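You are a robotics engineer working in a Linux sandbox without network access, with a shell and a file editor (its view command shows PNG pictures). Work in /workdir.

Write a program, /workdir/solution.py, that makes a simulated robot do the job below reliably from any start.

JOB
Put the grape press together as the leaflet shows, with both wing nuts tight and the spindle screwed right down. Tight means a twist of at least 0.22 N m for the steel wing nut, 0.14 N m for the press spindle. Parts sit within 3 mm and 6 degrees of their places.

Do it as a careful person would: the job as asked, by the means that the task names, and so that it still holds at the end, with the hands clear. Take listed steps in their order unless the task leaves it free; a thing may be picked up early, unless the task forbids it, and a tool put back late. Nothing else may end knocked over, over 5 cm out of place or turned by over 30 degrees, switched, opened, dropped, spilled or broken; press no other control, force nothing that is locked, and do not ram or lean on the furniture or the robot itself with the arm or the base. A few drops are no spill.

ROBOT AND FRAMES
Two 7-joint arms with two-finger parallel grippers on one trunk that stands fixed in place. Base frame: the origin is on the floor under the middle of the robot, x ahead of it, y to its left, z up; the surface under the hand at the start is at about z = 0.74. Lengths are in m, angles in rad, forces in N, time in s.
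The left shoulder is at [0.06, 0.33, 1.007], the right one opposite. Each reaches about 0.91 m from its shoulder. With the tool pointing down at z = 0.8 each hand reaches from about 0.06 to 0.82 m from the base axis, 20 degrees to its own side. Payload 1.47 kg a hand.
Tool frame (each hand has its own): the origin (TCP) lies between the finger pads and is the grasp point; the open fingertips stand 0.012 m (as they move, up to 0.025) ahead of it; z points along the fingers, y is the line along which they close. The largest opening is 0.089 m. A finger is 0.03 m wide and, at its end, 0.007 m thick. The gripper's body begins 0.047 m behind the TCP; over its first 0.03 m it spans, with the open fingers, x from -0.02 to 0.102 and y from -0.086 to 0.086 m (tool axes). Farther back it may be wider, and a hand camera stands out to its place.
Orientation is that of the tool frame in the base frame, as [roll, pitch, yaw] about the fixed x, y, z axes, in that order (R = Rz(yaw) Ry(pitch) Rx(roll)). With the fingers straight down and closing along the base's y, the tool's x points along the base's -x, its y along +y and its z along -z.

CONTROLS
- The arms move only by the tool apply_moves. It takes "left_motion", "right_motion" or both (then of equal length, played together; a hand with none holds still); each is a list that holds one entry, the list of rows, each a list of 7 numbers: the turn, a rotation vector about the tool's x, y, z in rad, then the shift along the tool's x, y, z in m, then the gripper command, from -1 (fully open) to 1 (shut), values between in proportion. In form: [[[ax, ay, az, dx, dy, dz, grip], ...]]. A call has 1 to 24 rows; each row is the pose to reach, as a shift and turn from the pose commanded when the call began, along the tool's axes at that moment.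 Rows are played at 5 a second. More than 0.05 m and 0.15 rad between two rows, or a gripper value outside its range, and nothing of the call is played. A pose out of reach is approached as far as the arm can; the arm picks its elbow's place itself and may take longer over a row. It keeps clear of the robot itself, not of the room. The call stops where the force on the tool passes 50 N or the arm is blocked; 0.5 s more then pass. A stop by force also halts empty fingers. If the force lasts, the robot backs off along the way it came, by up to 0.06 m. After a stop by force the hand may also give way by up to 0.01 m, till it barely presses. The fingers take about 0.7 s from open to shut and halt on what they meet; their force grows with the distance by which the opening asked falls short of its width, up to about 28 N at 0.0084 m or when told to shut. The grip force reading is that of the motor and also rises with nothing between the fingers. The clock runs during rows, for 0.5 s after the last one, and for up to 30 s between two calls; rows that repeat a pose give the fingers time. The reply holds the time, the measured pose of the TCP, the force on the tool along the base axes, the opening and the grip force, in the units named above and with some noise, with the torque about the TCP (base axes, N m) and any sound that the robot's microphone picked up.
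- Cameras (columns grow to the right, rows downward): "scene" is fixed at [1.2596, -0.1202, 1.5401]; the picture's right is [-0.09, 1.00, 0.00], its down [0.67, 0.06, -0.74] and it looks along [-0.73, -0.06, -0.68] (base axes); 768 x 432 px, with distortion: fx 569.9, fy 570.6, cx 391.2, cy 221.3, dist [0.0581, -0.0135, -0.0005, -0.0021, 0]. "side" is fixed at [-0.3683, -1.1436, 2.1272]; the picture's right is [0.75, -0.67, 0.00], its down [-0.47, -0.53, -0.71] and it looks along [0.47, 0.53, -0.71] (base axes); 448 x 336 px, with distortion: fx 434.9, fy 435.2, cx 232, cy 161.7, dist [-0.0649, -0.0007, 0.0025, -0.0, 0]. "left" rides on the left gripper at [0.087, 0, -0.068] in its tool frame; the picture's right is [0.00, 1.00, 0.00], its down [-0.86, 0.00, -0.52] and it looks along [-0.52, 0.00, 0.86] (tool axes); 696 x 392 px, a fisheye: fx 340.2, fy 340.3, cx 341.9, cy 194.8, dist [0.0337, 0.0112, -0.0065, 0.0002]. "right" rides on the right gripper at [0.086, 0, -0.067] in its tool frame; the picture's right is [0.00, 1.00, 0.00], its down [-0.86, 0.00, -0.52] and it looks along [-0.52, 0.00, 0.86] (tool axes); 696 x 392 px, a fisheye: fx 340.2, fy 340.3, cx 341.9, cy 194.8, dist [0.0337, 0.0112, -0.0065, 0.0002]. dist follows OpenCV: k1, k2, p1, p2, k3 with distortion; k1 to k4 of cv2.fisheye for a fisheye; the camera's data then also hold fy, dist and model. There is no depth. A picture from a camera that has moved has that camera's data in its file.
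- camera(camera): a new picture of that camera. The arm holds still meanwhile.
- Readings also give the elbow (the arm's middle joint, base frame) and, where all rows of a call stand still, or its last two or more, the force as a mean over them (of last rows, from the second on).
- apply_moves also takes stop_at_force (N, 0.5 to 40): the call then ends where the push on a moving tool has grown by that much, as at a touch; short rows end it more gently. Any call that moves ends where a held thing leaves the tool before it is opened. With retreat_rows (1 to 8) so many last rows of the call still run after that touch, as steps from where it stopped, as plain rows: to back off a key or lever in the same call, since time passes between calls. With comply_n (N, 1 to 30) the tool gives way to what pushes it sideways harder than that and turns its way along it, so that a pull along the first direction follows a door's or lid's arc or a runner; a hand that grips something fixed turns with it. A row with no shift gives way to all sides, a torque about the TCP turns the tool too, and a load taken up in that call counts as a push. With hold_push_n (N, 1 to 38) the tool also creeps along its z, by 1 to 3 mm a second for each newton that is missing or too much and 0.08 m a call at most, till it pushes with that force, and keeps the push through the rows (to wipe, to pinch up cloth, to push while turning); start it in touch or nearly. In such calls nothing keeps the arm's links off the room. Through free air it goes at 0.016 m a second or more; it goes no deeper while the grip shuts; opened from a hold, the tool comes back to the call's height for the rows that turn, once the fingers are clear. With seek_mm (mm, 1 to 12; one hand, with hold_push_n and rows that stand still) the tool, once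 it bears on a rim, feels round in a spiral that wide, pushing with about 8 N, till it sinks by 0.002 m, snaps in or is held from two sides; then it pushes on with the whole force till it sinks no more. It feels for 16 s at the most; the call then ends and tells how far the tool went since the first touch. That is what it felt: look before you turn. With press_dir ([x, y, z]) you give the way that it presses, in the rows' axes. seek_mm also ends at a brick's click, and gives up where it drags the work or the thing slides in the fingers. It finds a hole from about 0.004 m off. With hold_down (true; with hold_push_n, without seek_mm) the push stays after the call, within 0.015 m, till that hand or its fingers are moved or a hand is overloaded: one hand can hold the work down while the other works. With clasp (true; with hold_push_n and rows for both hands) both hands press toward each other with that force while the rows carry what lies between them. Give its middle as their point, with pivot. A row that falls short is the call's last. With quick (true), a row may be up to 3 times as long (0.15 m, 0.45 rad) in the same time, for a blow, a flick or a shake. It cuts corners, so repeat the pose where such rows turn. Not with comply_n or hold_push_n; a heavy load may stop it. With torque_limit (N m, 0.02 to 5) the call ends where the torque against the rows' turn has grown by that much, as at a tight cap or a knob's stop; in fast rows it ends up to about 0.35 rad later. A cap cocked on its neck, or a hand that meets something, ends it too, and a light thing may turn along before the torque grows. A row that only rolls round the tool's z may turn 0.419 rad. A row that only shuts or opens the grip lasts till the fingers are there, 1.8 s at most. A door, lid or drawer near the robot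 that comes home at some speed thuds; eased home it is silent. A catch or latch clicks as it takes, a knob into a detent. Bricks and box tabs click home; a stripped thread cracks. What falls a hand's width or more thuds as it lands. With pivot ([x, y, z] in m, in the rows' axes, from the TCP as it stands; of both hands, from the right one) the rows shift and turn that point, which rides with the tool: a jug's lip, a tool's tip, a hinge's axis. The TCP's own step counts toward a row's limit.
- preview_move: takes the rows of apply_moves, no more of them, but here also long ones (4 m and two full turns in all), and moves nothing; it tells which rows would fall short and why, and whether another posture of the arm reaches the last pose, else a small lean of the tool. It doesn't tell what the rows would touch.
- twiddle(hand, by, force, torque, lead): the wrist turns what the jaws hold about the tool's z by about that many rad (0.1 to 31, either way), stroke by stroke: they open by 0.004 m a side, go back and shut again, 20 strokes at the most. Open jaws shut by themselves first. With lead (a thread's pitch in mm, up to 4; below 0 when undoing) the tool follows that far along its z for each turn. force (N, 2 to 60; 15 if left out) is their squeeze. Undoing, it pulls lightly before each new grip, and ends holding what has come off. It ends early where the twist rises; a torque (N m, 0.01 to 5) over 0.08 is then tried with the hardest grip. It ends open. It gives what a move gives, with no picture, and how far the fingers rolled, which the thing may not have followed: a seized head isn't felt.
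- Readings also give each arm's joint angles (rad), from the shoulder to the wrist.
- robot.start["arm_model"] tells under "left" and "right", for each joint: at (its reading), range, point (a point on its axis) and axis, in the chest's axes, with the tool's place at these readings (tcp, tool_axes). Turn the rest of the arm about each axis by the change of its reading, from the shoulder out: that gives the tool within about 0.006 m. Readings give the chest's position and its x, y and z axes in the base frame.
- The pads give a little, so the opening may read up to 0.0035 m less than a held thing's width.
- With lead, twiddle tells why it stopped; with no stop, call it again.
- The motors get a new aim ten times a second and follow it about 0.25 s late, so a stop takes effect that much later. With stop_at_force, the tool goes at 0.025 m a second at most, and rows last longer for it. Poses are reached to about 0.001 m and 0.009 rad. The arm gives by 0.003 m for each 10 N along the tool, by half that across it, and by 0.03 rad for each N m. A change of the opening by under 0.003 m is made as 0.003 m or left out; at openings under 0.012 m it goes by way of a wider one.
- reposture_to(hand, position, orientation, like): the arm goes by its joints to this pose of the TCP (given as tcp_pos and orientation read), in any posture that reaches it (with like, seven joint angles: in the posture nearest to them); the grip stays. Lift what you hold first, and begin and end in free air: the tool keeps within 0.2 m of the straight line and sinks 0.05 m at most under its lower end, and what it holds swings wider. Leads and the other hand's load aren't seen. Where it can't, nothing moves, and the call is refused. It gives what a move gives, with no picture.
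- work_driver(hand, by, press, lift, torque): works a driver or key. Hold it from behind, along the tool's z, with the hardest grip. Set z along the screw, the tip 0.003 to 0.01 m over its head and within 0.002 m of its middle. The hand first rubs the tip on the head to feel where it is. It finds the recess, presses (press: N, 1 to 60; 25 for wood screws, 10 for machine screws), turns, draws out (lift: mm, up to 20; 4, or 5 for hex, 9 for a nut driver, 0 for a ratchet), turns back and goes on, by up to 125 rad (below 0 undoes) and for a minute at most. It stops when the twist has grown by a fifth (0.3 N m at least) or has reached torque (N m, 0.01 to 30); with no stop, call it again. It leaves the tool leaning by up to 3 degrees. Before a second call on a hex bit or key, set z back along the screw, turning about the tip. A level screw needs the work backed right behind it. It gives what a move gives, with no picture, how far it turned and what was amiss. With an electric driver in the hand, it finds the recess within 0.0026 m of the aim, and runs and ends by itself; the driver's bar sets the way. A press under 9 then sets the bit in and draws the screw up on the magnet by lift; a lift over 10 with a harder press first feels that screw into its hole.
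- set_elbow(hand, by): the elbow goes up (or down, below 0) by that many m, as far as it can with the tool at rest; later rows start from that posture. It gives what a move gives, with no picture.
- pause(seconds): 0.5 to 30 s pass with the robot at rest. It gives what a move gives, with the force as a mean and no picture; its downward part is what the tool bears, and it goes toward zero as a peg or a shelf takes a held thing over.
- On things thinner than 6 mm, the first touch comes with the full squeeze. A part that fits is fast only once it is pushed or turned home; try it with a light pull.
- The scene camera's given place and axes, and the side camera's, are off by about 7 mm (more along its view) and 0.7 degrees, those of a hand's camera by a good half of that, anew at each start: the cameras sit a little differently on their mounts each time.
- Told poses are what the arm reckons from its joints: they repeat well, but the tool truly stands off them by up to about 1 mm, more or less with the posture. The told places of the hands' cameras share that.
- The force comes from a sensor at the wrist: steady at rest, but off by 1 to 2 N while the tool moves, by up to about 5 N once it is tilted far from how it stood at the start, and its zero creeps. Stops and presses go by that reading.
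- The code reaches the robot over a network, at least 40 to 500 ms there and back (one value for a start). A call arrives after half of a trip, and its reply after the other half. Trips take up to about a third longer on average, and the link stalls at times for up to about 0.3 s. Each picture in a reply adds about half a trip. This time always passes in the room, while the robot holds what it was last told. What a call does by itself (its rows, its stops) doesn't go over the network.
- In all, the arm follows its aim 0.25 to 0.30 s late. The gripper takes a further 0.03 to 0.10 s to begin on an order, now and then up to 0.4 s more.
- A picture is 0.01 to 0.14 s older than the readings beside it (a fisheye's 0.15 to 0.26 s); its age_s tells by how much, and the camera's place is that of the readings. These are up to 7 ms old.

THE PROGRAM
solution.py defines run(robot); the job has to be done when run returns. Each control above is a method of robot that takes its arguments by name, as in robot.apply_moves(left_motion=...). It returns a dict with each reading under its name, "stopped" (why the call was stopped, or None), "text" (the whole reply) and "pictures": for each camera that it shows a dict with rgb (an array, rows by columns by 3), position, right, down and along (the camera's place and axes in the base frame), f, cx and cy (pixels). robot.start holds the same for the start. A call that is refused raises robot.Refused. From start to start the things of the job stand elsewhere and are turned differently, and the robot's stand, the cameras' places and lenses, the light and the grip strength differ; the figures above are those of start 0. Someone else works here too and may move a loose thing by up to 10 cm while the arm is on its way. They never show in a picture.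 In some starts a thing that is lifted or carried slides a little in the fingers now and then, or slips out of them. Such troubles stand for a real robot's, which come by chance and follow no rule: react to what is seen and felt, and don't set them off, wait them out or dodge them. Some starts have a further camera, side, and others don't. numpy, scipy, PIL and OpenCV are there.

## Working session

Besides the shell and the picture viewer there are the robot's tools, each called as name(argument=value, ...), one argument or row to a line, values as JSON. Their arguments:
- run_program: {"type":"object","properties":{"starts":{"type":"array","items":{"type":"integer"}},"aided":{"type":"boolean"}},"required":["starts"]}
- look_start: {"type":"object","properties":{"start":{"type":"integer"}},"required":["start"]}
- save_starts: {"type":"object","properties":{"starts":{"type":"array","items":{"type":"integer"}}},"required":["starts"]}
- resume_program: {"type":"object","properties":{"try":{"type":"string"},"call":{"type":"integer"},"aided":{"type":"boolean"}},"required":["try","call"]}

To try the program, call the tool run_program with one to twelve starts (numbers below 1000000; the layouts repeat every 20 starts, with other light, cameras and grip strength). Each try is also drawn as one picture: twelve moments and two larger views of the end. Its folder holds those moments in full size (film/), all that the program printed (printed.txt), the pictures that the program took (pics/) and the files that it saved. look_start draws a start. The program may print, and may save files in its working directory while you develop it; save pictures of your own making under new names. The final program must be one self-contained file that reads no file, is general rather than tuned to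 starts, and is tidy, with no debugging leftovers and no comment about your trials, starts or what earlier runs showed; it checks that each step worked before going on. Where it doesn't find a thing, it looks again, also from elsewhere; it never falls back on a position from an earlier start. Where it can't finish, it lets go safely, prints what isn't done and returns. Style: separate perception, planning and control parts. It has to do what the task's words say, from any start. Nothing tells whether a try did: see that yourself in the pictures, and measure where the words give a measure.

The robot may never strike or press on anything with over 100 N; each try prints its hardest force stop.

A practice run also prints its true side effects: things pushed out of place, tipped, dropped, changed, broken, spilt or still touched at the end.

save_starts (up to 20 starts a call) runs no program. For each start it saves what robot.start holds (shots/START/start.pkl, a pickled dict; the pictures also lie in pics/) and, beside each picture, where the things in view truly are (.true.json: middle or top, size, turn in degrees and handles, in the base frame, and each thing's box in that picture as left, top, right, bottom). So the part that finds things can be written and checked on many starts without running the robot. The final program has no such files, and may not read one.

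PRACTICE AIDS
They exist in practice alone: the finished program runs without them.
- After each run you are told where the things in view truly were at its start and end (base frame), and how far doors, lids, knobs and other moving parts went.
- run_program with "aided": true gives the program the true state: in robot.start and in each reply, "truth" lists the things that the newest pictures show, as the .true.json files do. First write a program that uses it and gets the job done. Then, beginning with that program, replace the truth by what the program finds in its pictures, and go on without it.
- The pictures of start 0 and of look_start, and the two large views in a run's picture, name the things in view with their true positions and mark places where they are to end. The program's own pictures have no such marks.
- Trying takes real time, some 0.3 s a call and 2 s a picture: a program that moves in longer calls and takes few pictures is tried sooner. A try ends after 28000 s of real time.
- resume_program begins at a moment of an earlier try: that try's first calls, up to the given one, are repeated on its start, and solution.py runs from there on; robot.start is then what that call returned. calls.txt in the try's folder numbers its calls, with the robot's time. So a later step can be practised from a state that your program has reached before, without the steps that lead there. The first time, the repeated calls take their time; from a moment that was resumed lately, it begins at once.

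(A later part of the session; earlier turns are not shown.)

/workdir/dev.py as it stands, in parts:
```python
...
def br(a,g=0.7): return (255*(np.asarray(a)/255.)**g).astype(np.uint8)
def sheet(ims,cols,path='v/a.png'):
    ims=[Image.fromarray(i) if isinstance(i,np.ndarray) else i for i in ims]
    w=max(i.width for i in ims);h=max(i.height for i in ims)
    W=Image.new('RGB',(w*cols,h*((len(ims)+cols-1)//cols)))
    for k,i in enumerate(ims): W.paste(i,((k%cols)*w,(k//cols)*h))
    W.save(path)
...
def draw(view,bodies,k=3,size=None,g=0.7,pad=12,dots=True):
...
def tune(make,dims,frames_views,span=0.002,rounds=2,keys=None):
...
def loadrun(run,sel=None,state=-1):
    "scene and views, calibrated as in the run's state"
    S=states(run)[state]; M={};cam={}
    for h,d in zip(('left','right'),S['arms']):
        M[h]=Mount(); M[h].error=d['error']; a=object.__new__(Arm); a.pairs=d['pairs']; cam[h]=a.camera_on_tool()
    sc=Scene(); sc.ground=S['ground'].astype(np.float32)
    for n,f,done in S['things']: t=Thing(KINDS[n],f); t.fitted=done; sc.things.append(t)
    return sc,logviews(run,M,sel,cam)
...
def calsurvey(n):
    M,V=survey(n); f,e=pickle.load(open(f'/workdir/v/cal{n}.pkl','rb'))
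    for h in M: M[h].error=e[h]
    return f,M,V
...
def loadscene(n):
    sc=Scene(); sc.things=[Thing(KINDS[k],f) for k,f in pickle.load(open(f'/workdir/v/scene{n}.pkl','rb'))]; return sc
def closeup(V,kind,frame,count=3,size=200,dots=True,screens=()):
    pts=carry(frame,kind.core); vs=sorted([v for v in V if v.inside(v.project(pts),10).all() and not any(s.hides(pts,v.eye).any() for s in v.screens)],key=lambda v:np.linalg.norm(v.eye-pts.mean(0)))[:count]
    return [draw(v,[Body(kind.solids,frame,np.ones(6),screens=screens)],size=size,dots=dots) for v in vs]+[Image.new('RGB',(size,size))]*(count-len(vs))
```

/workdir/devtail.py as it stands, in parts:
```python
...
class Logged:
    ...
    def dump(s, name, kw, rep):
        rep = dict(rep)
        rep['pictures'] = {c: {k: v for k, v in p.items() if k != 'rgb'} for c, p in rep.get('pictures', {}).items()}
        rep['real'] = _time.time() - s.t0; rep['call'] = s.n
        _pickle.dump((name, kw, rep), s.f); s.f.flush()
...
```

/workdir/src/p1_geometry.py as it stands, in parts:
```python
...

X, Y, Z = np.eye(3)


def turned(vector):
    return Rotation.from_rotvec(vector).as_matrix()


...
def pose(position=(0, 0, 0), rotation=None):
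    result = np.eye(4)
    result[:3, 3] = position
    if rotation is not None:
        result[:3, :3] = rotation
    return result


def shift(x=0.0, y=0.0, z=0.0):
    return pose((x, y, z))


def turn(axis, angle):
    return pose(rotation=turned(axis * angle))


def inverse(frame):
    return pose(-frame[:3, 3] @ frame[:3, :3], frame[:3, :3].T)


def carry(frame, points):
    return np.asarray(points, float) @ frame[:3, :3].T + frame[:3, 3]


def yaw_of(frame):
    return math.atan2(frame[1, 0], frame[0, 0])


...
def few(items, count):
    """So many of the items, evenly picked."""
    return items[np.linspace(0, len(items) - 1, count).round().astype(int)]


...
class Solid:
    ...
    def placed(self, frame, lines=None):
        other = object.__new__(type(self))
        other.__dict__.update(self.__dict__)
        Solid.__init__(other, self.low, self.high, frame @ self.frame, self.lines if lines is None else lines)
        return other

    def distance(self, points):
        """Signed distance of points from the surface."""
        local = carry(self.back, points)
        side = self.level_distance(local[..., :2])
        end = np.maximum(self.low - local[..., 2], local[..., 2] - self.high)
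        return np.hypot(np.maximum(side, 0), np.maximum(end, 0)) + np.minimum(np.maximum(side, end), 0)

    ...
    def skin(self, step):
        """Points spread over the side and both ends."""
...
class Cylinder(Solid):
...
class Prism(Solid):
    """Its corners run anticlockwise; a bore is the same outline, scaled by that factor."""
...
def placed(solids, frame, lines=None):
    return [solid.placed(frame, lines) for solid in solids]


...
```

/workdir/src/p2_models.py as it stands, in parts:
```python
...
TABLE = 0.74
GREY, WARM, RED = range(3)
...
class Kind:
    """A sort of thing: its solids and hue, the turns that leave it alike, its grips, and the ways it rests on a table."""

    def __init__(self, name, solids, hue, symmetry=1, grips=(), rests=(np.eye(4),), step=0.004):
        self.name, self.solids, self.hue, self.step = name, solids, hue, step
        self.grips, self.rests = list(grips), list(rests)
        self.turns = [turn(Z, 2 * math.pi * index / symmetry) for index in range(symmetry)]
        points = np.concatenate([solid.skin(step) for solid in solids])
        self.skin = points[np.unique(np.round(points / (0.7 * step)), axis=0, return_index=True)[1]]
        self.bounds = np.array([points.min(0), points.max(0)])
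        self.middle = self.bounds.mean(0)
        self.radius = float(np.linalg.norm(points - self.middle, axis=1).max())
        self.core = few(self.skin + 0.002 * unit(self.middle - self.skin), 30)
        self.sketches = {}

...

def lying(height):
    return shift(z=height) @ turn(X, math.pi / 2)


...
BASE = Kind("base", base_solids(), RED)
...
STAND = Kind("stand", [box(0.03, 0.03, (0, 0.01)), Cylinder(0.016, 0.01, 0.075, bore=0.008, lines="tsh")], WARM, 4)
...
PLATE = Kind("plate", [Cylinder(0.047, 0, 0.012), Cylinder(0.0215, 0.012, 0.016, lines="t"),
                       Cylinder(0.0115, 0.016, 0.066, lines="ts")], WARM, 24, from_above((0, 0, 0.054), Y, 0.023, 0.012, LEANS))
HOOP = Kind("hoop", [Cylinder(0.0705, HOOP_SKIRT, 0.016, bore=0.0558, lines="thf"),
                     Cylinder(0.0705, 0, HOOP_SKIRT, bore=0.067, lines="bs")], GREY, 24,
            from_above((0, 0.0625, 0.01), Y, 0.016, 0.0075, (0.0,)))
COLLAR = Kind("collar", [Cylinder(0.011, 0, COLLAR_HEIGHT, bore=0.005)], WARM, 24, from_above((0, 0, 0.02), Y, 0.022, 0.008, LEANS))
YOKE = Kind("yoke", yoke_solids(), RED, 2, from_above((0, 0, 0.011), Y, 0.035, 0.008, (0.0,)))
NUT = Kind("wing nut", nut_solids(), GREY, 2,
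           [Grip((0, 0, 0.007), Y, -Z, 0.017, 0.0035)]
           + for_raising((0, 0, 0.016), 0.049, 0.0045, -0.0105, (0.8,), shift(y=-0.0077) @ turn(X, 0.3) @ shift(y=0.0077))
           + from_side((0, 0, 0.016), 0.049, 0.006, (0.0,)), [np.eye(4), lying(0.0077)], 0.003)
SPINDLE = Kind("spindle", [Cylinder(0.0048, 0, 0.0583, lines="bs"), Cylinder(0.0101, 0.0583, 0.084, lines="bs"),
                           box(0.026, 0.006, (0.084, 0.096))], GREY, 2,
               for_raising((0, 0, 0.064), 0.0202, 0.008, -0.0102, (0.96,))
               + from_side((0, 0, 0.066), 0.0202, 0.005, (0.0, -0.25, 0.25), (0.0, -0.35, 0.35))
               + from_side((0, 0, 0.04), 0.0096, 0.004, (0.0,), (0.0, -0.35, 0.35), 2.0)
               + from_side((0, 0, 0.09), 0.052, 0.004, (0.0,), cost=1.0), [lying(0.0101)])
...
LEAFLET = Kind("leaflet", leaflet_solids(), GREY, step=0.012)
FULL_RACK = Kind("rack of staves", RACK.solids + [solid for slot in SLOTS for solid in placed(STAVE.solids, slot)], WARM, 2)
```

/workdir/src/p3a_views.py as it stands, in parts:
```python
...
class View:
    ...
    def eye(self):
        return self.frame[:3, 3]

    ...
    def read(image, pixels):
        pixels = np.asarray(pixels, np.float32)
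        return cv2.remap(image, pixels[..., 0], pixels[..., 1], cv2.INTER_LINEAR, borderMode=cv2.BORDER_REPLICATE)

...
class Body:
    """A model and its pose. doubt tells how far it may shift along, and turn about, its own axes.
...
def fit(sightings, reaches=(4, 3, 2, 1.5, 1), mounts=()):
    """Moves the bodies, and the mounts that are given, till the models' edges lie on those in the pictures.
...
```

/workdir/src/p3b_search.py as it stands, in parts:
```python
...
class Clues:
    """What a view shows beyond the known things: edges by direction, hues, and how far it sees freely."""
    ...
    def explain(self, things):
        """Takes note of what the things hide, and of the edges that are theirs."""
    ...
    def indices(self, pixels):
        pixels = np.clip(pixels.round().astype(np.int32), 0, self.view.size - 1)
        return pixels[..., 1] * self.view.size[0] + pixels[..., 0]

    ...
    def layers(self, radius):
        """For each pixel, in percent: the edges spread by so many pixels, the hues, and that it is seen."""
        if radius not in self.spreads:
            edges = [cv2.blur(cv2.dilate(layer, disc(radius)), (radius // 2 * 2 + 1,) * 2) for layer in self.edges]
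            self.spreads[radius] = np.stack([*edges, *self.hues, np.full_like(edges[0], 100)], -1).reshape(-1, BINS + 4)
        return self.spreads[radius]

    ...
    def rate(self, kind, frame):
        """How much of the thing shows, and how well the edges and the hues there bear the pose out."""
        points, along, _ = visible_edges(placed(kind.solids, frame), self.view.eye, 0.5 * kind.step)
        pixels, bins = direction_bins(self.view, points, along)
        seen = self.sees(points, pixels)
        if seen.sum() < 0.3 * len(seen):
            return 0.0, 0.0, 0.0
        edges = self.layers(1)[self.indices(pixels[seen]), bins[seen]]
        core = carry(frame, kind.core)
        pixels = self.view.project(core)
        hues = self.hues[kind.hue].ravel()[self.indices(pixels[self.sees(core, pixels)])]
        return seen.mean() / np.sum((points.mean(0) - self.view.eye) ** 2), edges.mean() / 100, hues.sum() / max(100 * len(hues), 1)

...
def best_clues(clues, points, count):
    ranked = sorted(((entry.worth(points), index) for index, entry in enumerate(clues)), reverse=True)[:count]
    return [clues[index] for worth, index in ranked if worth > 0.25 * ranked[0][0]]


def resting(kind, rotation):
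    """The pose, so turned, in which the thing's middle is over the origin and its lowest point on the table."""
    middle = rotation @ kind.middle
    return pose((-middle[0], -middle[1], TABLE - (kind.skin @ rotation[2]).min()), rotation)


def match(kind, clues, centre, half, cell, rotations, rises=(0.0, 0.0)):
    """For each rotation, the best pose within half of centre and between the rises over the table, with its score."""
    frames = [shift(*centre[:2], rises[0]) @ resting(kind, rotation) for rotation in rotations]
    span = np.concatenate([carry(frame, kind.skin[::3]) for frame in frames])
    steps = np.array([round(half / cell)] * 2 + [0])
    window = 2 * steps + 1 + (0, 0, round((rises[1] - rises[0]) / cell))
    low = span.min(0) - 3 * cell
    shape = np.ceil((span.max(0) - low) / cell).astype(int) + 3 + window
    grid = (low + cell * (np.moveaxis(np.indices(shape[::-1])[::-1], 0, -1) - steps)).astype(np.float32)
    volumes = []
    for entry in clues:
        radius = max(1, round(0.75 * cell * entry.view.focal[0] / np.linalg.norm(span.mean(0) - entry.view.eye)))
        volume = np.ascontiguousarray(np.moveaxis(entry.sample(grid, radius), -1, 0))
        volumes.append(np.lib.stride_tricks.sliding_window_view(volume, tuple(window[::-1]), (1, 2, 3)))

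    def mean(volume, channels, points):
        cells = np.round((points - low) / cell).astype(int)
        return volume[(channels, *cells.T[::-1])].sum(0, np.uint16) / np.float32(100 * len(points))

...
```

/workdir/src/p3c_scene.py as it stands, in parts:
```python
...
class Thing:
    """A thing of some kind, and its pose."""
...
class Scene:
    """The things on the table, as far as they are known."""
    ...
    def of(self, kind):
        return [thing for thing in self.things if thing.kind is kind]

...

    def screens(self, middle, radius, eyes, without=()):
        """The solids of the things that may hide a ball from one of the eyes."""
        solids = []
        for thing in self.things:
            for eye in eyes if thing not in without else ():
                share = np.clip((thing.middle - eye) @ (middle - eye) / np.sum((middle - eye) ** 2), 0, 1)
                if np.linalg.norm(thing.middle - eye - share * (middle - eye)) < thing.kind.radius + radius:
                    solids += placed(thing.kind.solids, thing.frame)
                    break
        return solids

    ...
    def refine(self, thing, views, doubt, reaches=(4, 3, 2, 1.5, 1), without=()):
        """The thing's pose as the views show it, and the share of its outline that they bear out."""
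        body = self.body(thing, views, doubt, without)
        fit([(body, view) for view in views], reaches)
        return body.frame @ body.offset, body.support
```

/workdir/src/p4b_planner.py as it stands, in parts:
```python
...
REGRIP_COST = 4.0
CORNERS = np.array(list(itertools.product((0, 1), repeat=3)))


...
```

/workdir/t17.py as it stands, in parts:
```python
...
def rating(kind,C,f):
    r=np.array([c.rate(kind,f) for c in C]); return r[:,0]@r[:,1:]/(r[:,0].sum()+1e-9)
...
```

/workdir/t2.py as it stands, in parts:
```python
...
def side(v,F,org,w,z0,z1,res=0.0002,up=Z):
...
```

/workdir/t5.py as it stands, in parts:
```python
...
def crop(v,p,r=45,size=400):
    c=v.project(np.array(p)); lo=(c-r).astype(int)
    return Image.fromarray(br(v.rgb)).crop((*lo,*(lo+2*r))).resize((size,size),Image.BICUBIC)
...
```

```bash
cd /workdir; python3 - <<'E'
s=open('src/p2_models.py').read()
s=s.replace('''    def __init__(self, name, solids, hue, symmetry=1, grips=(), rests=(np.eye(4),), step=0.004):
        self.name, self.solids, self.hue, self.step = name, solids, hue, step
        self.grips, self.rests = list(grips), list(rests)
        self.turns = [turn(Z, 2 * math.pi * index / symmetry) for index in range(symmetry)]
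''','''    def __init__(self, name, solids, hue, symmetry=1, grips=(), rests=(np.eye(4),), step=0.004, reversible=False):
        self.name, self.solids, self.hue, self.step, self.reversible = name, solids, hue, step, reversible
        self.symmetry, self.grips, self.rests = symmetry, list(grips), list(rests)
''')
s=s.replace('''        self.core = few(''','''        self.girth = float(np.linalg.norm((points - self.middle)[:, :2], axis=1).max())
        self.turns = [turn(Z, 2 * math.pi * index / symmetry) for index in range(symmetry)]
        if reversible:
            self.turns += [like @ pose(2 * self.middle) @ turn(X, math.pi) for like in self.turns]
        self.core = few(''')
s=s.replace('''

def lying(height):''','''
    def resting_turns(self, step, rests=None):
        """Rotations, about so many radians apart, in which the thing rests on a table."""
        spans = [(rest, 2 * math.pi / (self.symmetry if rest[2, 2] > 0.9 else 1 + self.reversible)) for rest in rests or self.rests]
        return [turned(Z * yaw) @ rest[:3, :3] for rest, span in spans
                for yaw in np.linspace(0, span, math.ceil(span / step - 1e-6), endpoint=False)]

    def all_turns(self, arc):
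        """Rotations that leave no point of the thing farther than about arc from the next one."""
        step, span = min(arc / self.radius, 0.5), 2 * math.pi / self.symmetry
        spins = np.linspace(0, span, math.ceil(span / max(min(arc / self.girth, 0.5), 0.27)), endpoint=False)
        return [turned(Z * yaw) @ turned(X * tilt) @ turned(Z * spin)
                for tilt in np.arange(0, math.pi / (1 + self.reversible) + step / 2, step)
                for yaw in np.linspace(0, 2 * math.pi, 1 + int(2 * math.pi * abs(math.sin(tilt)) / step), endpoint=False) for spin in spins]


def lying(height):''',1)
open('src/p2_models.py','w').write(s)
s=open('src/p3b_search.py').read()
s=s.replace('''        edges = self.layers(1)[self.indices(pixels[seen]), bins[seen]]
''','''        distance = np.linalg.norm(points.mean(0) - self.view.eye)
        edges = self.layers(2 if distance < 0.2 else 1)[self.indices(pixels[seen]), bins[seen]]
''').replace("return seen.mean() / np.sum((points.mean(0) - self.view.eye) ** 2), edges","return seen.mean() / distance ** 2, edges")
s=s.replace('''        if seen.sum() < 0.3 * len(seen):''','''        if seen.sum() <= 0.3 * len(seen):''')
open('src/p3b_search.py','w').write(s)
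s=open('src/p3c_scene.py').read()
s=s.replace('''    def screens(self, middle''','''    def clashes(self, kind, frame):
        """Whether a thing in this pose would stand inside a known one."""
        for thing in self.things:
            if np.linalg.norm(thing.middle - carry(frame, kind.middle)) < thing.kind.radius + kind.radius:
                for outer, inner, offset in ((kind, thing.kind, inverse(frame) @ thing.frame), (thing.kind, kind, inverse(thing.frame) @ frame)):
                    points = carry(offset, few(inner.skin, 300))
                    if any(solid.distance(points).min() < -0.0055 for solid in outer.solids):
                        return True
        return False

    def screens(self, middle''')
open('src/p3c_scene.py','w').write(s)
E
cat > src/p3d_finder.py <<'E'


RESTING = (0.005, 0.005, 0, 0, 0, 0.1)          # how a pose may be off: shifts and turns about level and upright axes
TUMBLED = (0.005, 0.005, 0.005, 0.15, 0.15, 0.15)
WORKPLACE = np.array([(0.24, -0.74), (0.9, 0.6)])


def around(point, reach):
    return point[:2] + np.array([[-reach], [reach]])


def level_grid(area, step, height):
    """Points that part an area, given by two corners, into squares no wider than step; and half a square's width."""
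    counts = np.ceil((area[1] - area[0]) / step - 1e-6).astype(int)
    widths = (area[1] - area[0]) / counts
    return np.array([(*(area[0] + widths * (np.array(index) + 0.5)), height) for index in np.ndindex(*counts)]), widths.max() / 2


class Finder:
    """Searches some views for things that are not yet in the scene."""

    def __init__(self, scene, views):
        self.scene = scene
        self.clues = [Clues(view, scene.things) for view in views]

    def enter(self, things):
        self.scene.things += things
        for entry in self.clues:
            entry.explain(things)

    def propose(self, kind, area, cell, rotations, count, rises=(0.0, 0.0)):
        """The likeliest poses in an area, at different places."""
        found, kept = [], []
        centres, half = level_grid(area, 42 * cell, TABLE)
        for centre in centres:
            clues = best_clues(self.clues, level_grid(around(centre, half), half / 2, TABLE + 0.02 + np.mean(rises))[0], 6)
            found += match(kind, clues, centre, half, cell, rotations, rises) if clues else []
        for _, frame in sorted(found, key=lambda entry: -entry[0])[:300]:
            if len(kept) < count and all(np.abs(carry(frame, kind.bounds) - carry(other, kind.bounds)).max() > 5 * cell for other in kept):
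                kept += [] if self.scene.clashes(kind, frame) else [frame]
        return kept

    def rate(self, kind, frame):
        """How well the views bear a pose out: about 0.5 or more for a true one, and None where they do not show it."""
        rates = np.array([entry.rate(kind, frame) for entry in best_clues(self.clues, carry(frame, kind.core), 6)] + [(0, 0, 0)])
        if not rates[:, 0].any():
            return None
        edges, hue = np.average(rates[:, 1:], 0, rates[:, 0])
        return float(edges * min(1.0, 0.4 + hue))

    def polish(self, kind, frame, cell, doubt):
        """The best pose close to a rough one, and its rating."""
        clues, middle = best_clues(self.clues, carry(frame, kind.core), 6), carry(frame, kind.middle)
        if not clues:
            return 0.0, frame
        step, rise = min(cell / kind.radius, 0.15), middle[2] - carry(resting(kind, frame[:3, :3]), kind.middle)[2]
        turns = itertools.product(*[(-step, 0, step) if spread else (0,) for spread in doubt[3:]])
        rises = (max(rise - 2 * cell, 0), rise + 2 * cell) if doubt[2] else (rise, rise)
        frame = max(match(kind, clues, middle, 4 * cell, cell / 2, [turned(np.array(by)) @ frame[:3, :3] for by in turns], rises),
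                    key=lambda entry: entry[0])[1]
        frame = self.scene.refine(Thing(kind, frame), [entry.view for entry in clues], doubt, (4, 3, 2, 1.5))[0]
        return 0.0 if self.scene.clashes(kind, frame) else self.rate(kind, frame) or 0.0, frame

    def at_rest(self, kind, area, count=4, rotations=None):
        """Rated poses on the table, the best first."""
        cell = min(0.0025 + 0.02 * kind.radius, 0.006)
        rotations = rotations or kind.resting_turns(min(1.6 * cell / kind.radius, 0.3))
        return sorted((self.polish(kind, frame, cell, RESTING) for frame in self.propose(kind, area, cell, rotations, count)),
                      key=lambda entry: -entry[0])

    def tumbled(self, kind, area, height, count=4):
        """Rated poses of any sort, up to a height over the table, the best first."""
        cell = 0.003 + 0.03 * kind.radius
        return sorted((self.polish(kind, frame, cell, TUMBLED) for frame in self.propose(kind, area, cell, kind.all_turns(2.5 * cell), count, (0, height))),
                      key=lambda entry: -entry[0])
E
cat > t20.py <<'E'
from dev import *
for n in map(int,sys.argv[1:]):
    f,M,V=calsurvey(n); sc=Scene(); sc.things=[Thing(BASE,f)]; F=Finder(sc,V); print(n,end=' '); T0=time.time()
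    for kind,count in ((FULL_RACK,2),(HOOP,1),(PLATE,1),(YOKE,1),(STAND,1),(LEAFLET,1),(COLLAR,2),(SPINDLE,1),(NUT,2)):
        t0=time.time()
        if kind is LEAFLET: res=F.at_rest(kind,np.array([(f[0,3]+.2,f[1,3]-.3),(f[0,3]+.45,f[1,3]+.3)]),6,[turned(Z*a) for a in np.arange(-.7,.7,.035)])
        else: res=F.at_rest(kind,WORKPLACE,count+2)
        if kind is SPINDLE:
            print('[%.2f]'%res[0][0],end=' ')
            res=sorted(res[:1]+[e for s,g in res[:2] for e in F.tumbled(kind,around(carry(g,kind.middle),0.035),0.03,3)],key=lambda e:-e[0])
        new=[]
        for s,g in res:
            if len(new)<count and all(np.linalg.norm(t.middle-carry(g,kind.middle))>kind.girth for t in new): new.append(Thing(kind,g)); print('%s %.2f'%(kind.name[:4],s),end=' ')
        rest=[s for s,g in res if all(np.linalg.norm(t.middle-carry(g,kind.middle))>0.01 for t in new)]
        print('(%.2f) %.0fs'%(max(rest+[0]),time.time()-t0),end=' | ')
        F.enter(new)
    print('%.0fs'%(time.time()-T0),flush=True)
    pickle.dump([(t.kind.name,t.frame) for t in sc.things],open(f'v/scene{n}.pkl','wb'))
E
timeout 570 python3 t20.py 0 1 2 3 4 5 > /tmp/a.txt & timeout 570 python3 t20.py 6 7 8 9 10 11 > /tmp/b.txt; wait; cat /tmp/a.txt /tmp/b.txt
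```

```text
0 rack 0.51 rack 0.48 (0.22) 9s | hoop 0.72 (0.16) 3s | plat 0.65 (0.25) 4s | yoke 0.69 (0.00) 4s | stan 0.59 (0.25) 4s | leaf 0.34 (0.19) 13s | coll 0.74 coll 0.67 (0.37) 2s | [0.37] spin 0.50 (0.40) 10s | wing 0.52 wing 0.50 (0.29) 5s | 55s
1 rack 0.52 rack 0.46 (0.00) 8s | hoop 0.67 (0.00) 3s | plat 0.46 (0.20) 4s | yoke 0.62 (0.00) 4s | stan 0.60 (0.00) 4s | leaf 0.33 (0.21) 13s | coll 0.76 coll 0.72 (0.13) 2s | [0.36] spin 0.44 (0.27) 11s | wing 0.54 wing 0.39 (0.23) 5s | 55s
2 rack 0.49 rack 0.44 (0.00) 7s | hoop 0.64 (0.16) 3s | plat 0.61 (0.19) 4s | yoke 0.60 (0.19) 4s | stan 0.51 (0.00) 4s | leaf 0.26 (0.19) 12s | coll 0.65 coll 0.64 (0.27) 2s | [0.37] spin 0.44 (0.22) 11s | wing 0.49 wing 0.44 (0.25) 5s | 53s
3 rack 0.56 rack 0.55 (0.19) 7s | hoop 0.71 (0.00) 2s | plat 0.65 (0.25) 4s | yoke 0.75 (0.41) 4s | stan 0.61 (0.00) 4s | leaf 0.31 (0.19) 12s | coll 0.73 coll 0.67 (0.18) 2s | [0.50] spin 0.55 (0.39) 11s | wing 0.47 wing 0.47 (0.30) 5s | 52s
4 rack 0.49 rack 0.46 (0.00) 7s | hoop 0.61 (0.17) 3s | plat 0.49 (0.16) 4s | yoke 0.63 (0.00) 3s | stan 0.63 (0.09) 4s | leaf 0.30 (0.16) 12s | coll 0.69 coll 0.68 (0.11) 2s | [0.45] spin 0.48 (0.27) 11s | wing 0.40 wing 0.39 (0.23) 5s | 52s
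5 rack 0.48 rack 0.44 (0.22) 7s | hoop 0.66 (0.17) 3s | plat 0.51 (0.27) 3s | yoke 0.60 (0.19) 4s | stan 0.50 (0.00) 4s | leaf 0.27 (0.19) 12s | coll 0.60 coll 0.55 (0.12) 2s | [0.37] spin 0.38 (0.00) 11s | wing 0.42 wing 0.40 (0.00) 5s | 52s
6 rack 0.51 rack 0.50 (0.00) 8s | hoop 0.66 (0.00) 3s | plat 0.62 (0.23) 3s | yoke 0.71 (0.00) 4s | stan 0.56 (0.00) 5s | leaf 0.32 (0.24) 14s | coll 0.72 coll 0.71 (0.26) 2s | [0.46] spin 0.51 (0.37) 11s | wing 0.49 wing 0.44 (0.25) 5s | 56s
7 rack 0.51 rack 0.45 (0.00) 8s | hoop 0.66 (0.16) 3s | plat 0.55 (0.16) 4s | yoke 0.64 (0.00) 4s | stan 0.58 (0.00) 5s | leaf 0.28 (0.21) 13s | coll 0.71 coll 0.66 (0.13) 2s | [0.40] spin 0.45 (0.00) 11s | wing 0.46 wing 0.43 (0.26) 5s | 55s
8 rack 0.53 rack 0.45 (0.00) 7s | hoop 0.64 (0.13) 3s | plat 0.56 (0.16) 3s | yoke 0.73 (0.24) 3s | stan 0.64 (0.00) 4s | leaf 0.29 (0.14) 12s | coll 0.73 coll 0.70 (0.18) 2s | [0.50] spin 0.51 (0.00) 8s | wing 0.50 wing 0.50 (0.27) 4s | 49s
9 rack 0.51 rack 0.42 (0.18) 7s | hoop 0.53 (0.13) 3s | plat 0.44 (0.12) 4s | yoke 0.66 (0.31) 4s | stan 0.62 (0.00) 4s | leaf 0.29 (0.18) 11s | coll 0.70 coll 0.69 (0.12) 2s | [0.54] spin 0.54 (0.34) 10s | wing 0.50 wing 0.45 (0.26) 4s | 49s
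10 rack 0.53 rack 0.50 (0.21) 7s | hoop 0.70 (0.17) 3s | plat 0.66 (0.19) 4s | yoke 0.71 (0.22) 4s | stan 0.61 (0.00) 4s | leaf 0.33 (0.19) 12s | coll 0.73 coll 0.72 (0.13) 2s | [0.46] spin 0.48 (0.00) 9s | wing 0.48 wing 0.47 (0.29) 4s | 50s
11 rack 0.54 rack 0.48 (0.00) 7s | hoop 0.70 (0.16) 3s | plat 0.54 (0.23) 4s | yoke 0.68 (0.22) 4s | stan 0.60 (0.00) 4s | Traceback (most recent call last):
  File "/workdir/t20.py", line 6, in <module>
    if kind is LEAFLET: res=F.at_rest(kind,np.array([(f[0,3]+.2,f[1,3]-.3),(f[0,3]+.45,f[1,3]+.3)]),6,[turned(Z*a) for a in np.arange(-.7,.7,.035)])
                            ~~~~~~~~~^^^^^^^^^^^^^^^^^^^^^^^^^^^^^^^^^^^^^^^^^^^^^^^^^^^^^^^^^^^^^^^^^^^^^^^^^^^^^^^^^^^^^^^^^^^^^^^^^^^^^^^^^^^^^^^
  File "/workdir/src/p3d_finder.py", line 68, in at_rest
    return sorted((self.polish(kind, frame, cell, RESTING) for frame in self.propose(kind, area, cell, rotations, count)),
                  key=lambda entry: -entry[0])
  File "/workdir/src/p3d_finder.py", line 68, in <genexpr>
    return sorted((self.polish(kind, frame, cell, RESTING) for frame in self.propose(kind, area, cell, rotations, count)),
                   ~~~~~~~~~~~^^^^^^^^^^^^^^^^^^^^^^^^^^^^
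  File "/workdir/src/p3d_finder.py", line 59, in polish
    frame = max(match(kind, clues, middle, 4 * cell, cell / 2, [turned(np.array(by)) @ frame[:3, :3] for by in turns], rises),
                ~~~~~^^^^^^^^^^^^^^^^^^^^^^^^^^^^^^^^^^^^^^^^^^^^^^^^^^^^^^^^^^^^^^^^^^^^^^^^^^^^^^^^^^^^^^^^^^^^^^^^^^^^^^^^
  File "/workdir/src/p3b_search.py", line 155, in match
    score = score + 0.3 * mean(volume, BINS + kind.hue, core) - UNKNOWN
                          ~~~~^^^^^^^^^^^^^^^^^^^^^^^^^^^^^^^
  File "/workdir/src/p3b_search.py", line 146, in mean
    return volume[(channels, *cells.T[::-1])].sum(0, np.uint16) / np.float32(100 * len(points))
           ~~~~~~^^^^^^^^^^^^^^^^^^^^^^^^^^^^
IndexError: index 154 is out of bounds for axis 2 with size 154
```

```bash
cd /workdir; python3 - <<'E'
s=open('src/p3b_search.py').read()
s=s.replace("span = np.concatenate([carry(frame, kind.skin[::3]) for frame in frames])","span = np.concatenate([carry(frame, kind.bounds[CORNERS, np.arange(3)]) for frame in frames])")
s=s.replace("low = span.min(0) - 3 * cell","low = span.min(0) - cell").replace("astype(int) + 3 + window","astype(int) + 1 + window")
open('src/p3b_search.py','w').write(s)
s=open('src/p4b_planner.py').read()
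s=s.replace("CORNERS = np.array(list(itertools.product((0, 1), repeat=3)))\n","")
open('src/p4b_planner.py','w').write(s)
s=open('src/p1_geometry.py').read()
s=s.replace("X, Y, Z = np.eye(3)\n","X, Y, Z = np.eye(3)\nCORNERS = np.array(list(itertools.product((0, 1), repeat=3)))\n")
open('src/p1_geometry.py','w').write(s)
E
python3 t20.py 11; python3 - <<'E'
from dev import *
ims=[]
for n in range(12):
    f,M,V=calsurvey(n); sc=loadscene(n); sp=sc.of(SPINDLE)[0]
    scr=[s for t in sc.things if t.kind not in (SPINDLE,NUT) for s in placed(t.kind.solids,t.frame)]
    ims+=closeup(V,SPINDLE,sp.frame,2,150,screens=scr)
    for t in sc.of(NUT): ims+=closeup(V,NUT,t.frame,1,150,screens=scr)
    print(n,'spindle',sp.frame[:3,3],'axis z %.2f handle z %.2f'%(sp.frame[2,2],sp.frame[2,0]),'nuts',[(t.frame[:2,3].round(2),round(t.frame[2,2])) for t in sc.of(NUT)],'leaf',sc.of(LEAFLET)[0].frame[:2,3].round(3),round(yaw_of(sc.of(LEAFLET)[0].frame),2))
sheet(ims,8)
E
```

```text
11 rack 0.54 rack 0.48 (0.00) 8s | hoop 0.70 (0.16) 2s | plat 0.55 (0.23) 4s | yoke 0.68 (0.00) 3s | stan 0.60 (0.00) 4s | leaf 0.32 (0.15) 13s | coll 0.69 coll 0.67 (0.10) 2s | [0.47] spin 0.47 (0.00) 10s | wing 0.47 wing 0.47 (0.22) 5s | 51s
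0 spindle [ 0.6855 -0.5605  0.785 ] axis z -0.39 handle z -0.00 nuts [(array([ 0.63, -0.44]), 0), (array([ 0.7 , -0.38]), 0)] leaf [ 0.779 -0.171] -0.17
1 spindle [ 0.7638 -0.355   0.7445] axis z 0.11 handle z 0.21 nuts [(array([ 0.81, -0.36]), 0), (array([ 0.67, -0.27]), 1)] leaf [ 0.835 -0.003] -0.01
2 spindle [ 0.5836 -0.5107  0.7445] axis z 0.15 handle z -0.34 nuts [(array([ 0.63, -0.44]), 0), (array([ 0.7 , -0.37]), 0)] leaf [ 0.786 -0.332] 0.07
3 spindle [ 0.5438 -0.6201  0.7546] axis z -0.04 handle z 0.13 nuts [(array([ 0.62, -0.46]), 0), (array([ 0.59, -0.56]), 0)] leaf [ 0.682 -0.194] 0.05
4 spindle [ 0.6477 -0.5472  0.75  ] axis z 0.01 handle z 0.13 nuts [(array([ 0.62, -0.37]), 1), (array([ 0.76, -0.53]), 1)] leaf [ 0.783 -0.205] -0.1
5 spindle [ 0.6918 -0.5313  0.7527] axis z -0.01 handle z -0.02 nuts [(array([ 0.74, -0.36]), 0), (array([ 0.6 , -0.27]), 0)] leaf [ 0.791 -0.058] -0.15
6 spindle [ 0.6637 -0.478   0.7595] axis z -0.11 handle z -0.03 nuts [(array([ 0.64, -0.2 ]), 0), (array([ 0.73, -0.29]), 0)] leaf [0.765 0.001] -0.19
7 spindle [ 0.5131 -0.3323  0.7626] axis z -0.15 handle z 0.01 nuts [(array([ 0.65, -0.3 ]), 0), (array([ 0.76, -0.29]), 0)] leaf [ 0.835 -0.008] -0.02
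8 spindle [ 0.3447 -0.5785  0.7497] axis z 0.01 handle z 0.03 nuts [(array([ 0.67, -0.32]), 0), (array([ 0.6 , -0.48]), 0)] leaf [ 0.682 -0.092] 0.15
9 spindle [ 0.5518 -0.5208  0.7501] axis z -0.00 handle z 0.00 nuts [(array([ 0.67, -0.45]), 0), (array([ 0.5 , -0.36]), 0)] leaf [ 0.653 -0.019] 0.01
10 spindle [ 0.5382 -0.6188  0.7485] axis z 0.01 handle z 0.06 nuts [(array([ 0.8 , -0.46]), 0), (array([ 0.64, -0.34]), 0)] leaf [ 0.759 -0.07 ] -0.06
11 spindle [ 0.6097 -0.547   0.755 ] axis z -0.06 handle z 0.02 nuts [(array([ 0.68, -0.38]), 0), (array([ 0.7 , -0.43]), 0)] leaf [ 0.815 -0.249] 0.2
```

View /workdir/v/a.png

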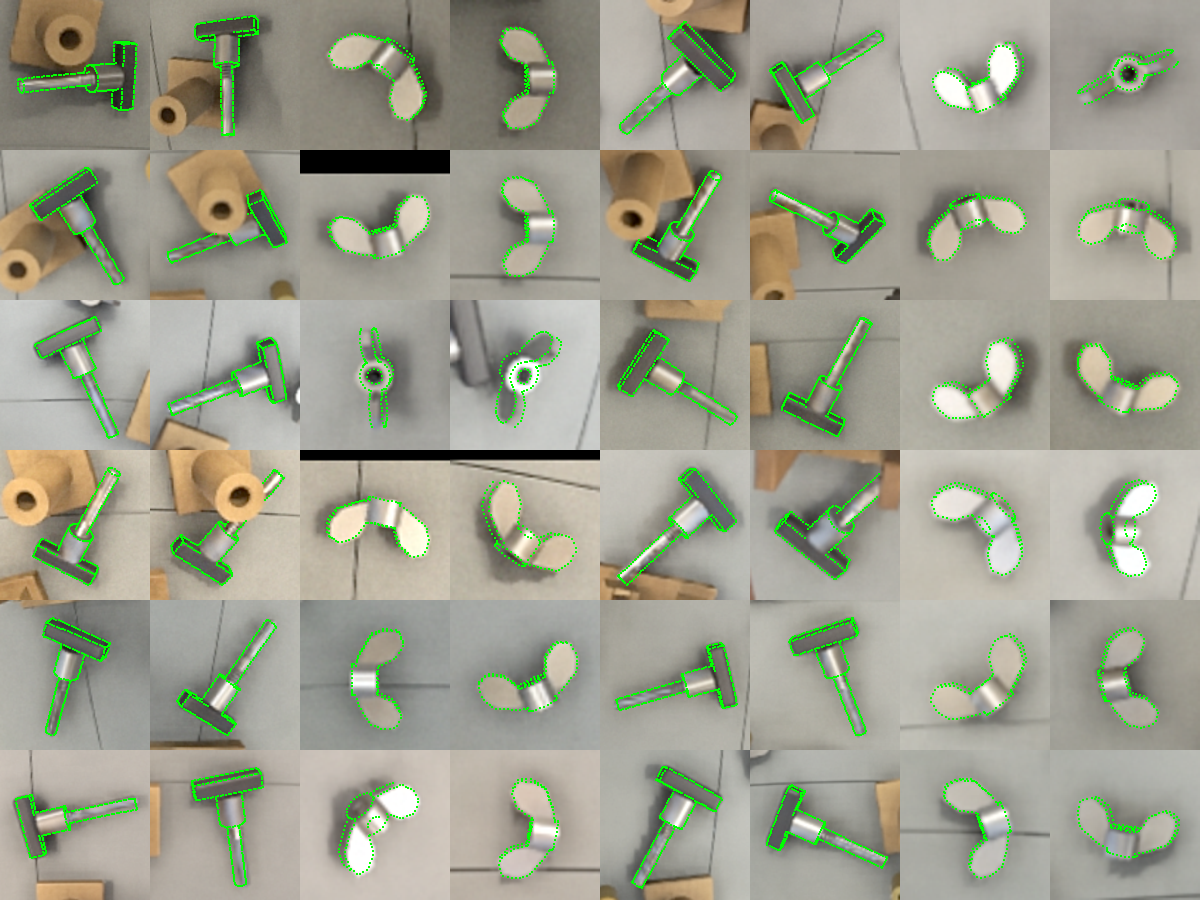

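```bash
cd /workdir; grep -n "take\|in hand\|spindle\|plan" runs/021*/notes.txt | cut -c1-140 | head -40; python3 - <<'E'
from dev import *
sc,V=loadrun('runs/021_start0')
print([(v.call,v.side[0],round(v.opening,3)) for v in V])
sheet([Image.fromarray(br(v.rgb)).crop((192,110,492,392)) for v in V[6:]],5)
E
```

```text
1:plan right 0 True 0.32 cpu 0.7 t 440.6 call 197
2:take collar right moved [-0.811 -0.463 -0.157] support 0.80
5:  in hand [-0.716  0.009 -0.695] [-0.    -0.004 -0.   ] support 0.99 119
8:plan right 1 True 0.73 cpu 0.3 t 468.6 call 210
9:take collar right moved [ 0.152 -0.813 -0.188] support 0.78
12:  in hand [-0.496  0.008 -0.182] [-0.001 -0.004 -0.   ] support 0.92 120
16:plan right 0 True 0.4 cpu 0.0 t 495.1 call 223
17:take yoke right moved [0.678 0.366 0.295] support 0.84
20:  in hand [-0.306  0.063  0.413] [-0.002  0.004  0.002] support 0.86 446
23:take wing nut right moved [-0.533 -0.149 -0.067] support 0.90
26:  in hand [0.631 0.004 0.755] [-0.     0.007 -0.   ] support 0.71 201
28:take wing nut right moved [ 0.399 -0.375  0.002] support 0.47
31:  in hand [-0.445 -0.006 -0.498] [ 0.    -0.002 -0.   ] support 0.57 198
106:plan 9 False
107:take spindle right moved [ 0.454 -0.5    0.272] support 0.63
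110:  in hand [-0.251 -0.018 -0.305] [0.001 0.002 0.001] support 0.78 339
112:plan 0 True
113:take spindle right moved [1.184 1.664 0.059] support 0.55
116:  in hand [-0.361 -0.009 -1.006] [ 0.002 -0.002 -0.001] support 0.89 205
119:spindle [[ 0.998 -0.067 -0.015  0.   ]
[(197, 'r', 0.026), (199, 'r', 0.031), (205, 'r', 0.022), (212, 'r', 0.031), (218, 'r', 0.022), (225, 'r', 0.044), (231, 'r', 0.034), (238, 'r', 0.058), (245, 'r', 0.048), (251, 'r', 0.026), (257, 'r', 0.018), (364, 'r', 0.017), (367, 'r', 0.06), (369, 'r', 0.03), (376, 'r', 0.02), (379, 'r', 0.02), (381, 'r', 0.029), (385, 'r', 0.029), (392, 'r', 0.02), (395, 'r', 0.02), (397, 'r', 0.029), (400, 'r', 0.06), (462, 'r', 0.014), (465, 'r', 0.065)]
```

View /workdir/v/a.png

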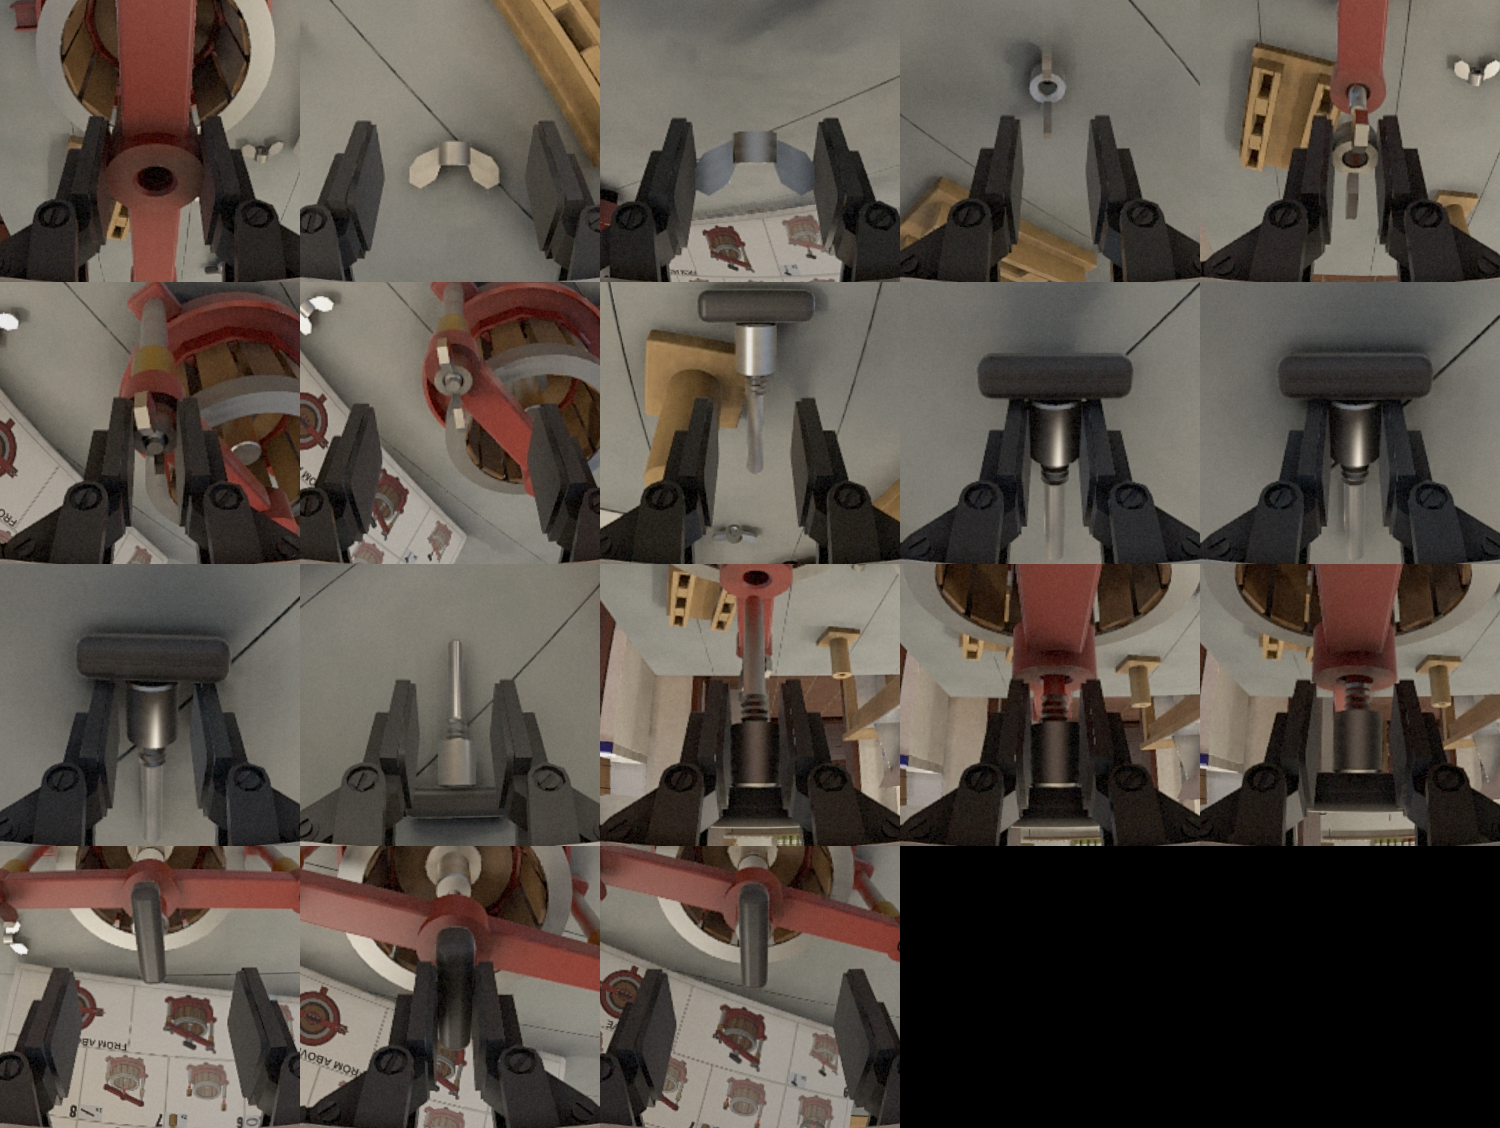

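```bash
cd /workdir; cat > t21.py <<'E'
from dev import *
sc,V=loadrun('runs/021_start0'); by={v.call:v for v in V}
def nut(t=.0016,r=.0077,h=.0123,bore=.0038,sx=0,sz=0,dx=0):
    wing = np.array([(6.3, 1.3), (12.1, 3.1), (22, 8.7), (24.8, 15.3), (24, 22.1), (18, 24.6), (11.2, 20.7), (6.7, 11.9)]) / 1000
    wing=wing*(1+sx/.024,1+sz/.024)+(dx,0)
    return [Cylinder(r, 0, h, bore=bore)] + [Prism(wing, -t, t, turn(Z, angle) @ turn(X, math.pi / 2), lines="tb") for angle in (0, math.pi)]
K=Kind('n',nut(),GREY,2,rests=NUT.rests,step=.003)
FV=[]
for call,how in ((238,'l'),(251,'u'),(245,NUT.grips[1]),(257,NUT.grips[0])):
    v=by[call]
    if how in ('l','u'):
        s2=Scene(); F=Finder(s2,[v]); p=(v.tool@shift(z=0.065))[:3,3]
        s,f=F.at_rest(K,around(p,.03),2)[0]; print(call,s)
    else: f=v.tool@inverse(how.tool)
    b=Body(K.solids,f,(.003,.003,.003,.1,.1,.1) if how!='u' else (.003,.003,.0002,0,0,.1),step=.001); fit([(b,v)],(8,6,4,3,2,1.5)); print(b.support,b.frame[2]); FV.append((b.frame,v))
d=dict(t=.0016,r=.0077,h=.0123,bore=.0038,sx=0,sz=0)
for it in range(3):
    d=tune(nut,d,FV,.001,2); print(d)
    for i,(f,v) in enumerate(FV):
        b=Body(nut(**d),f,(.003,.003,.003,.1,.1,.1) if i!=1 else (.003,.003,.0002,0,0,.1),step=.001); fit([(b,v)],(3,2,1.5)); FV[i]=(b.frame,v); print(round(b.support,2),b.frame[2],end=' ')
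sheet([draw(v,[Body(nut(**d),f,np.ones(6),step=.001)],size=450,dots=k) for k in (0,1) for f,v in FV],4)
E
python3 t21.py
```

```text
238 0.7718709677419355
0.9627906976744186 [ 0.0537  0.9984 -0.0199  0.7482]
251 0.4630285714285714
0.6818181818181818 [ 0.   -0.    1.    0.74]
0.7403314917127072 [-0.0757  0.3074  0.9486  0.7707]
0.7461538461538462 [0.0751 0.0188 0.997  0.9415]
{'t': 0.00218, 'r': 0.00784, 'h': 0.01205, 'bore': 0.00448, 'sx': 4e-05, 'sz': 0.00026}
0.96 [ 0.0208  0.9996 -0.0188  0.7471] 0.79 [0.     0.     1.     0.7401] 0.74 [-0.066   0.3208  0.9449  0.7705] 0.74 [0.0683 0.0012 0.9977 0.9411] {'t': 0.002, 'r': 0.00811, 'h': 0.01202, 'bore': 0.00449, 'sx': 0.00013, 'sz': 0.00029}
0.95 [ 0.015   0.9997 -0.0185  0.7467] 0.87 [0.     0.     1.     0.7401] 0.8 [-0.0637  0.32    0.9453  0.7704] 0.82 [0.0735 0.017  0.9972 0.9391] {'t': 0.00202, 'r': 0.00843, 'h': 0.012, 'bore': 0.00449, 'sx': 0.0001, 'sz': 0.00023}
0.95 [ 0.0035  0.9998 -0.0174  0.7468] 0.88 [0.     0.     1.     0.7402] 0.8 [-0.0611  0.32    0.9454  0.7704] 0.91 [ 0.0164 -0.0028  0.9999  0.9362] 
```

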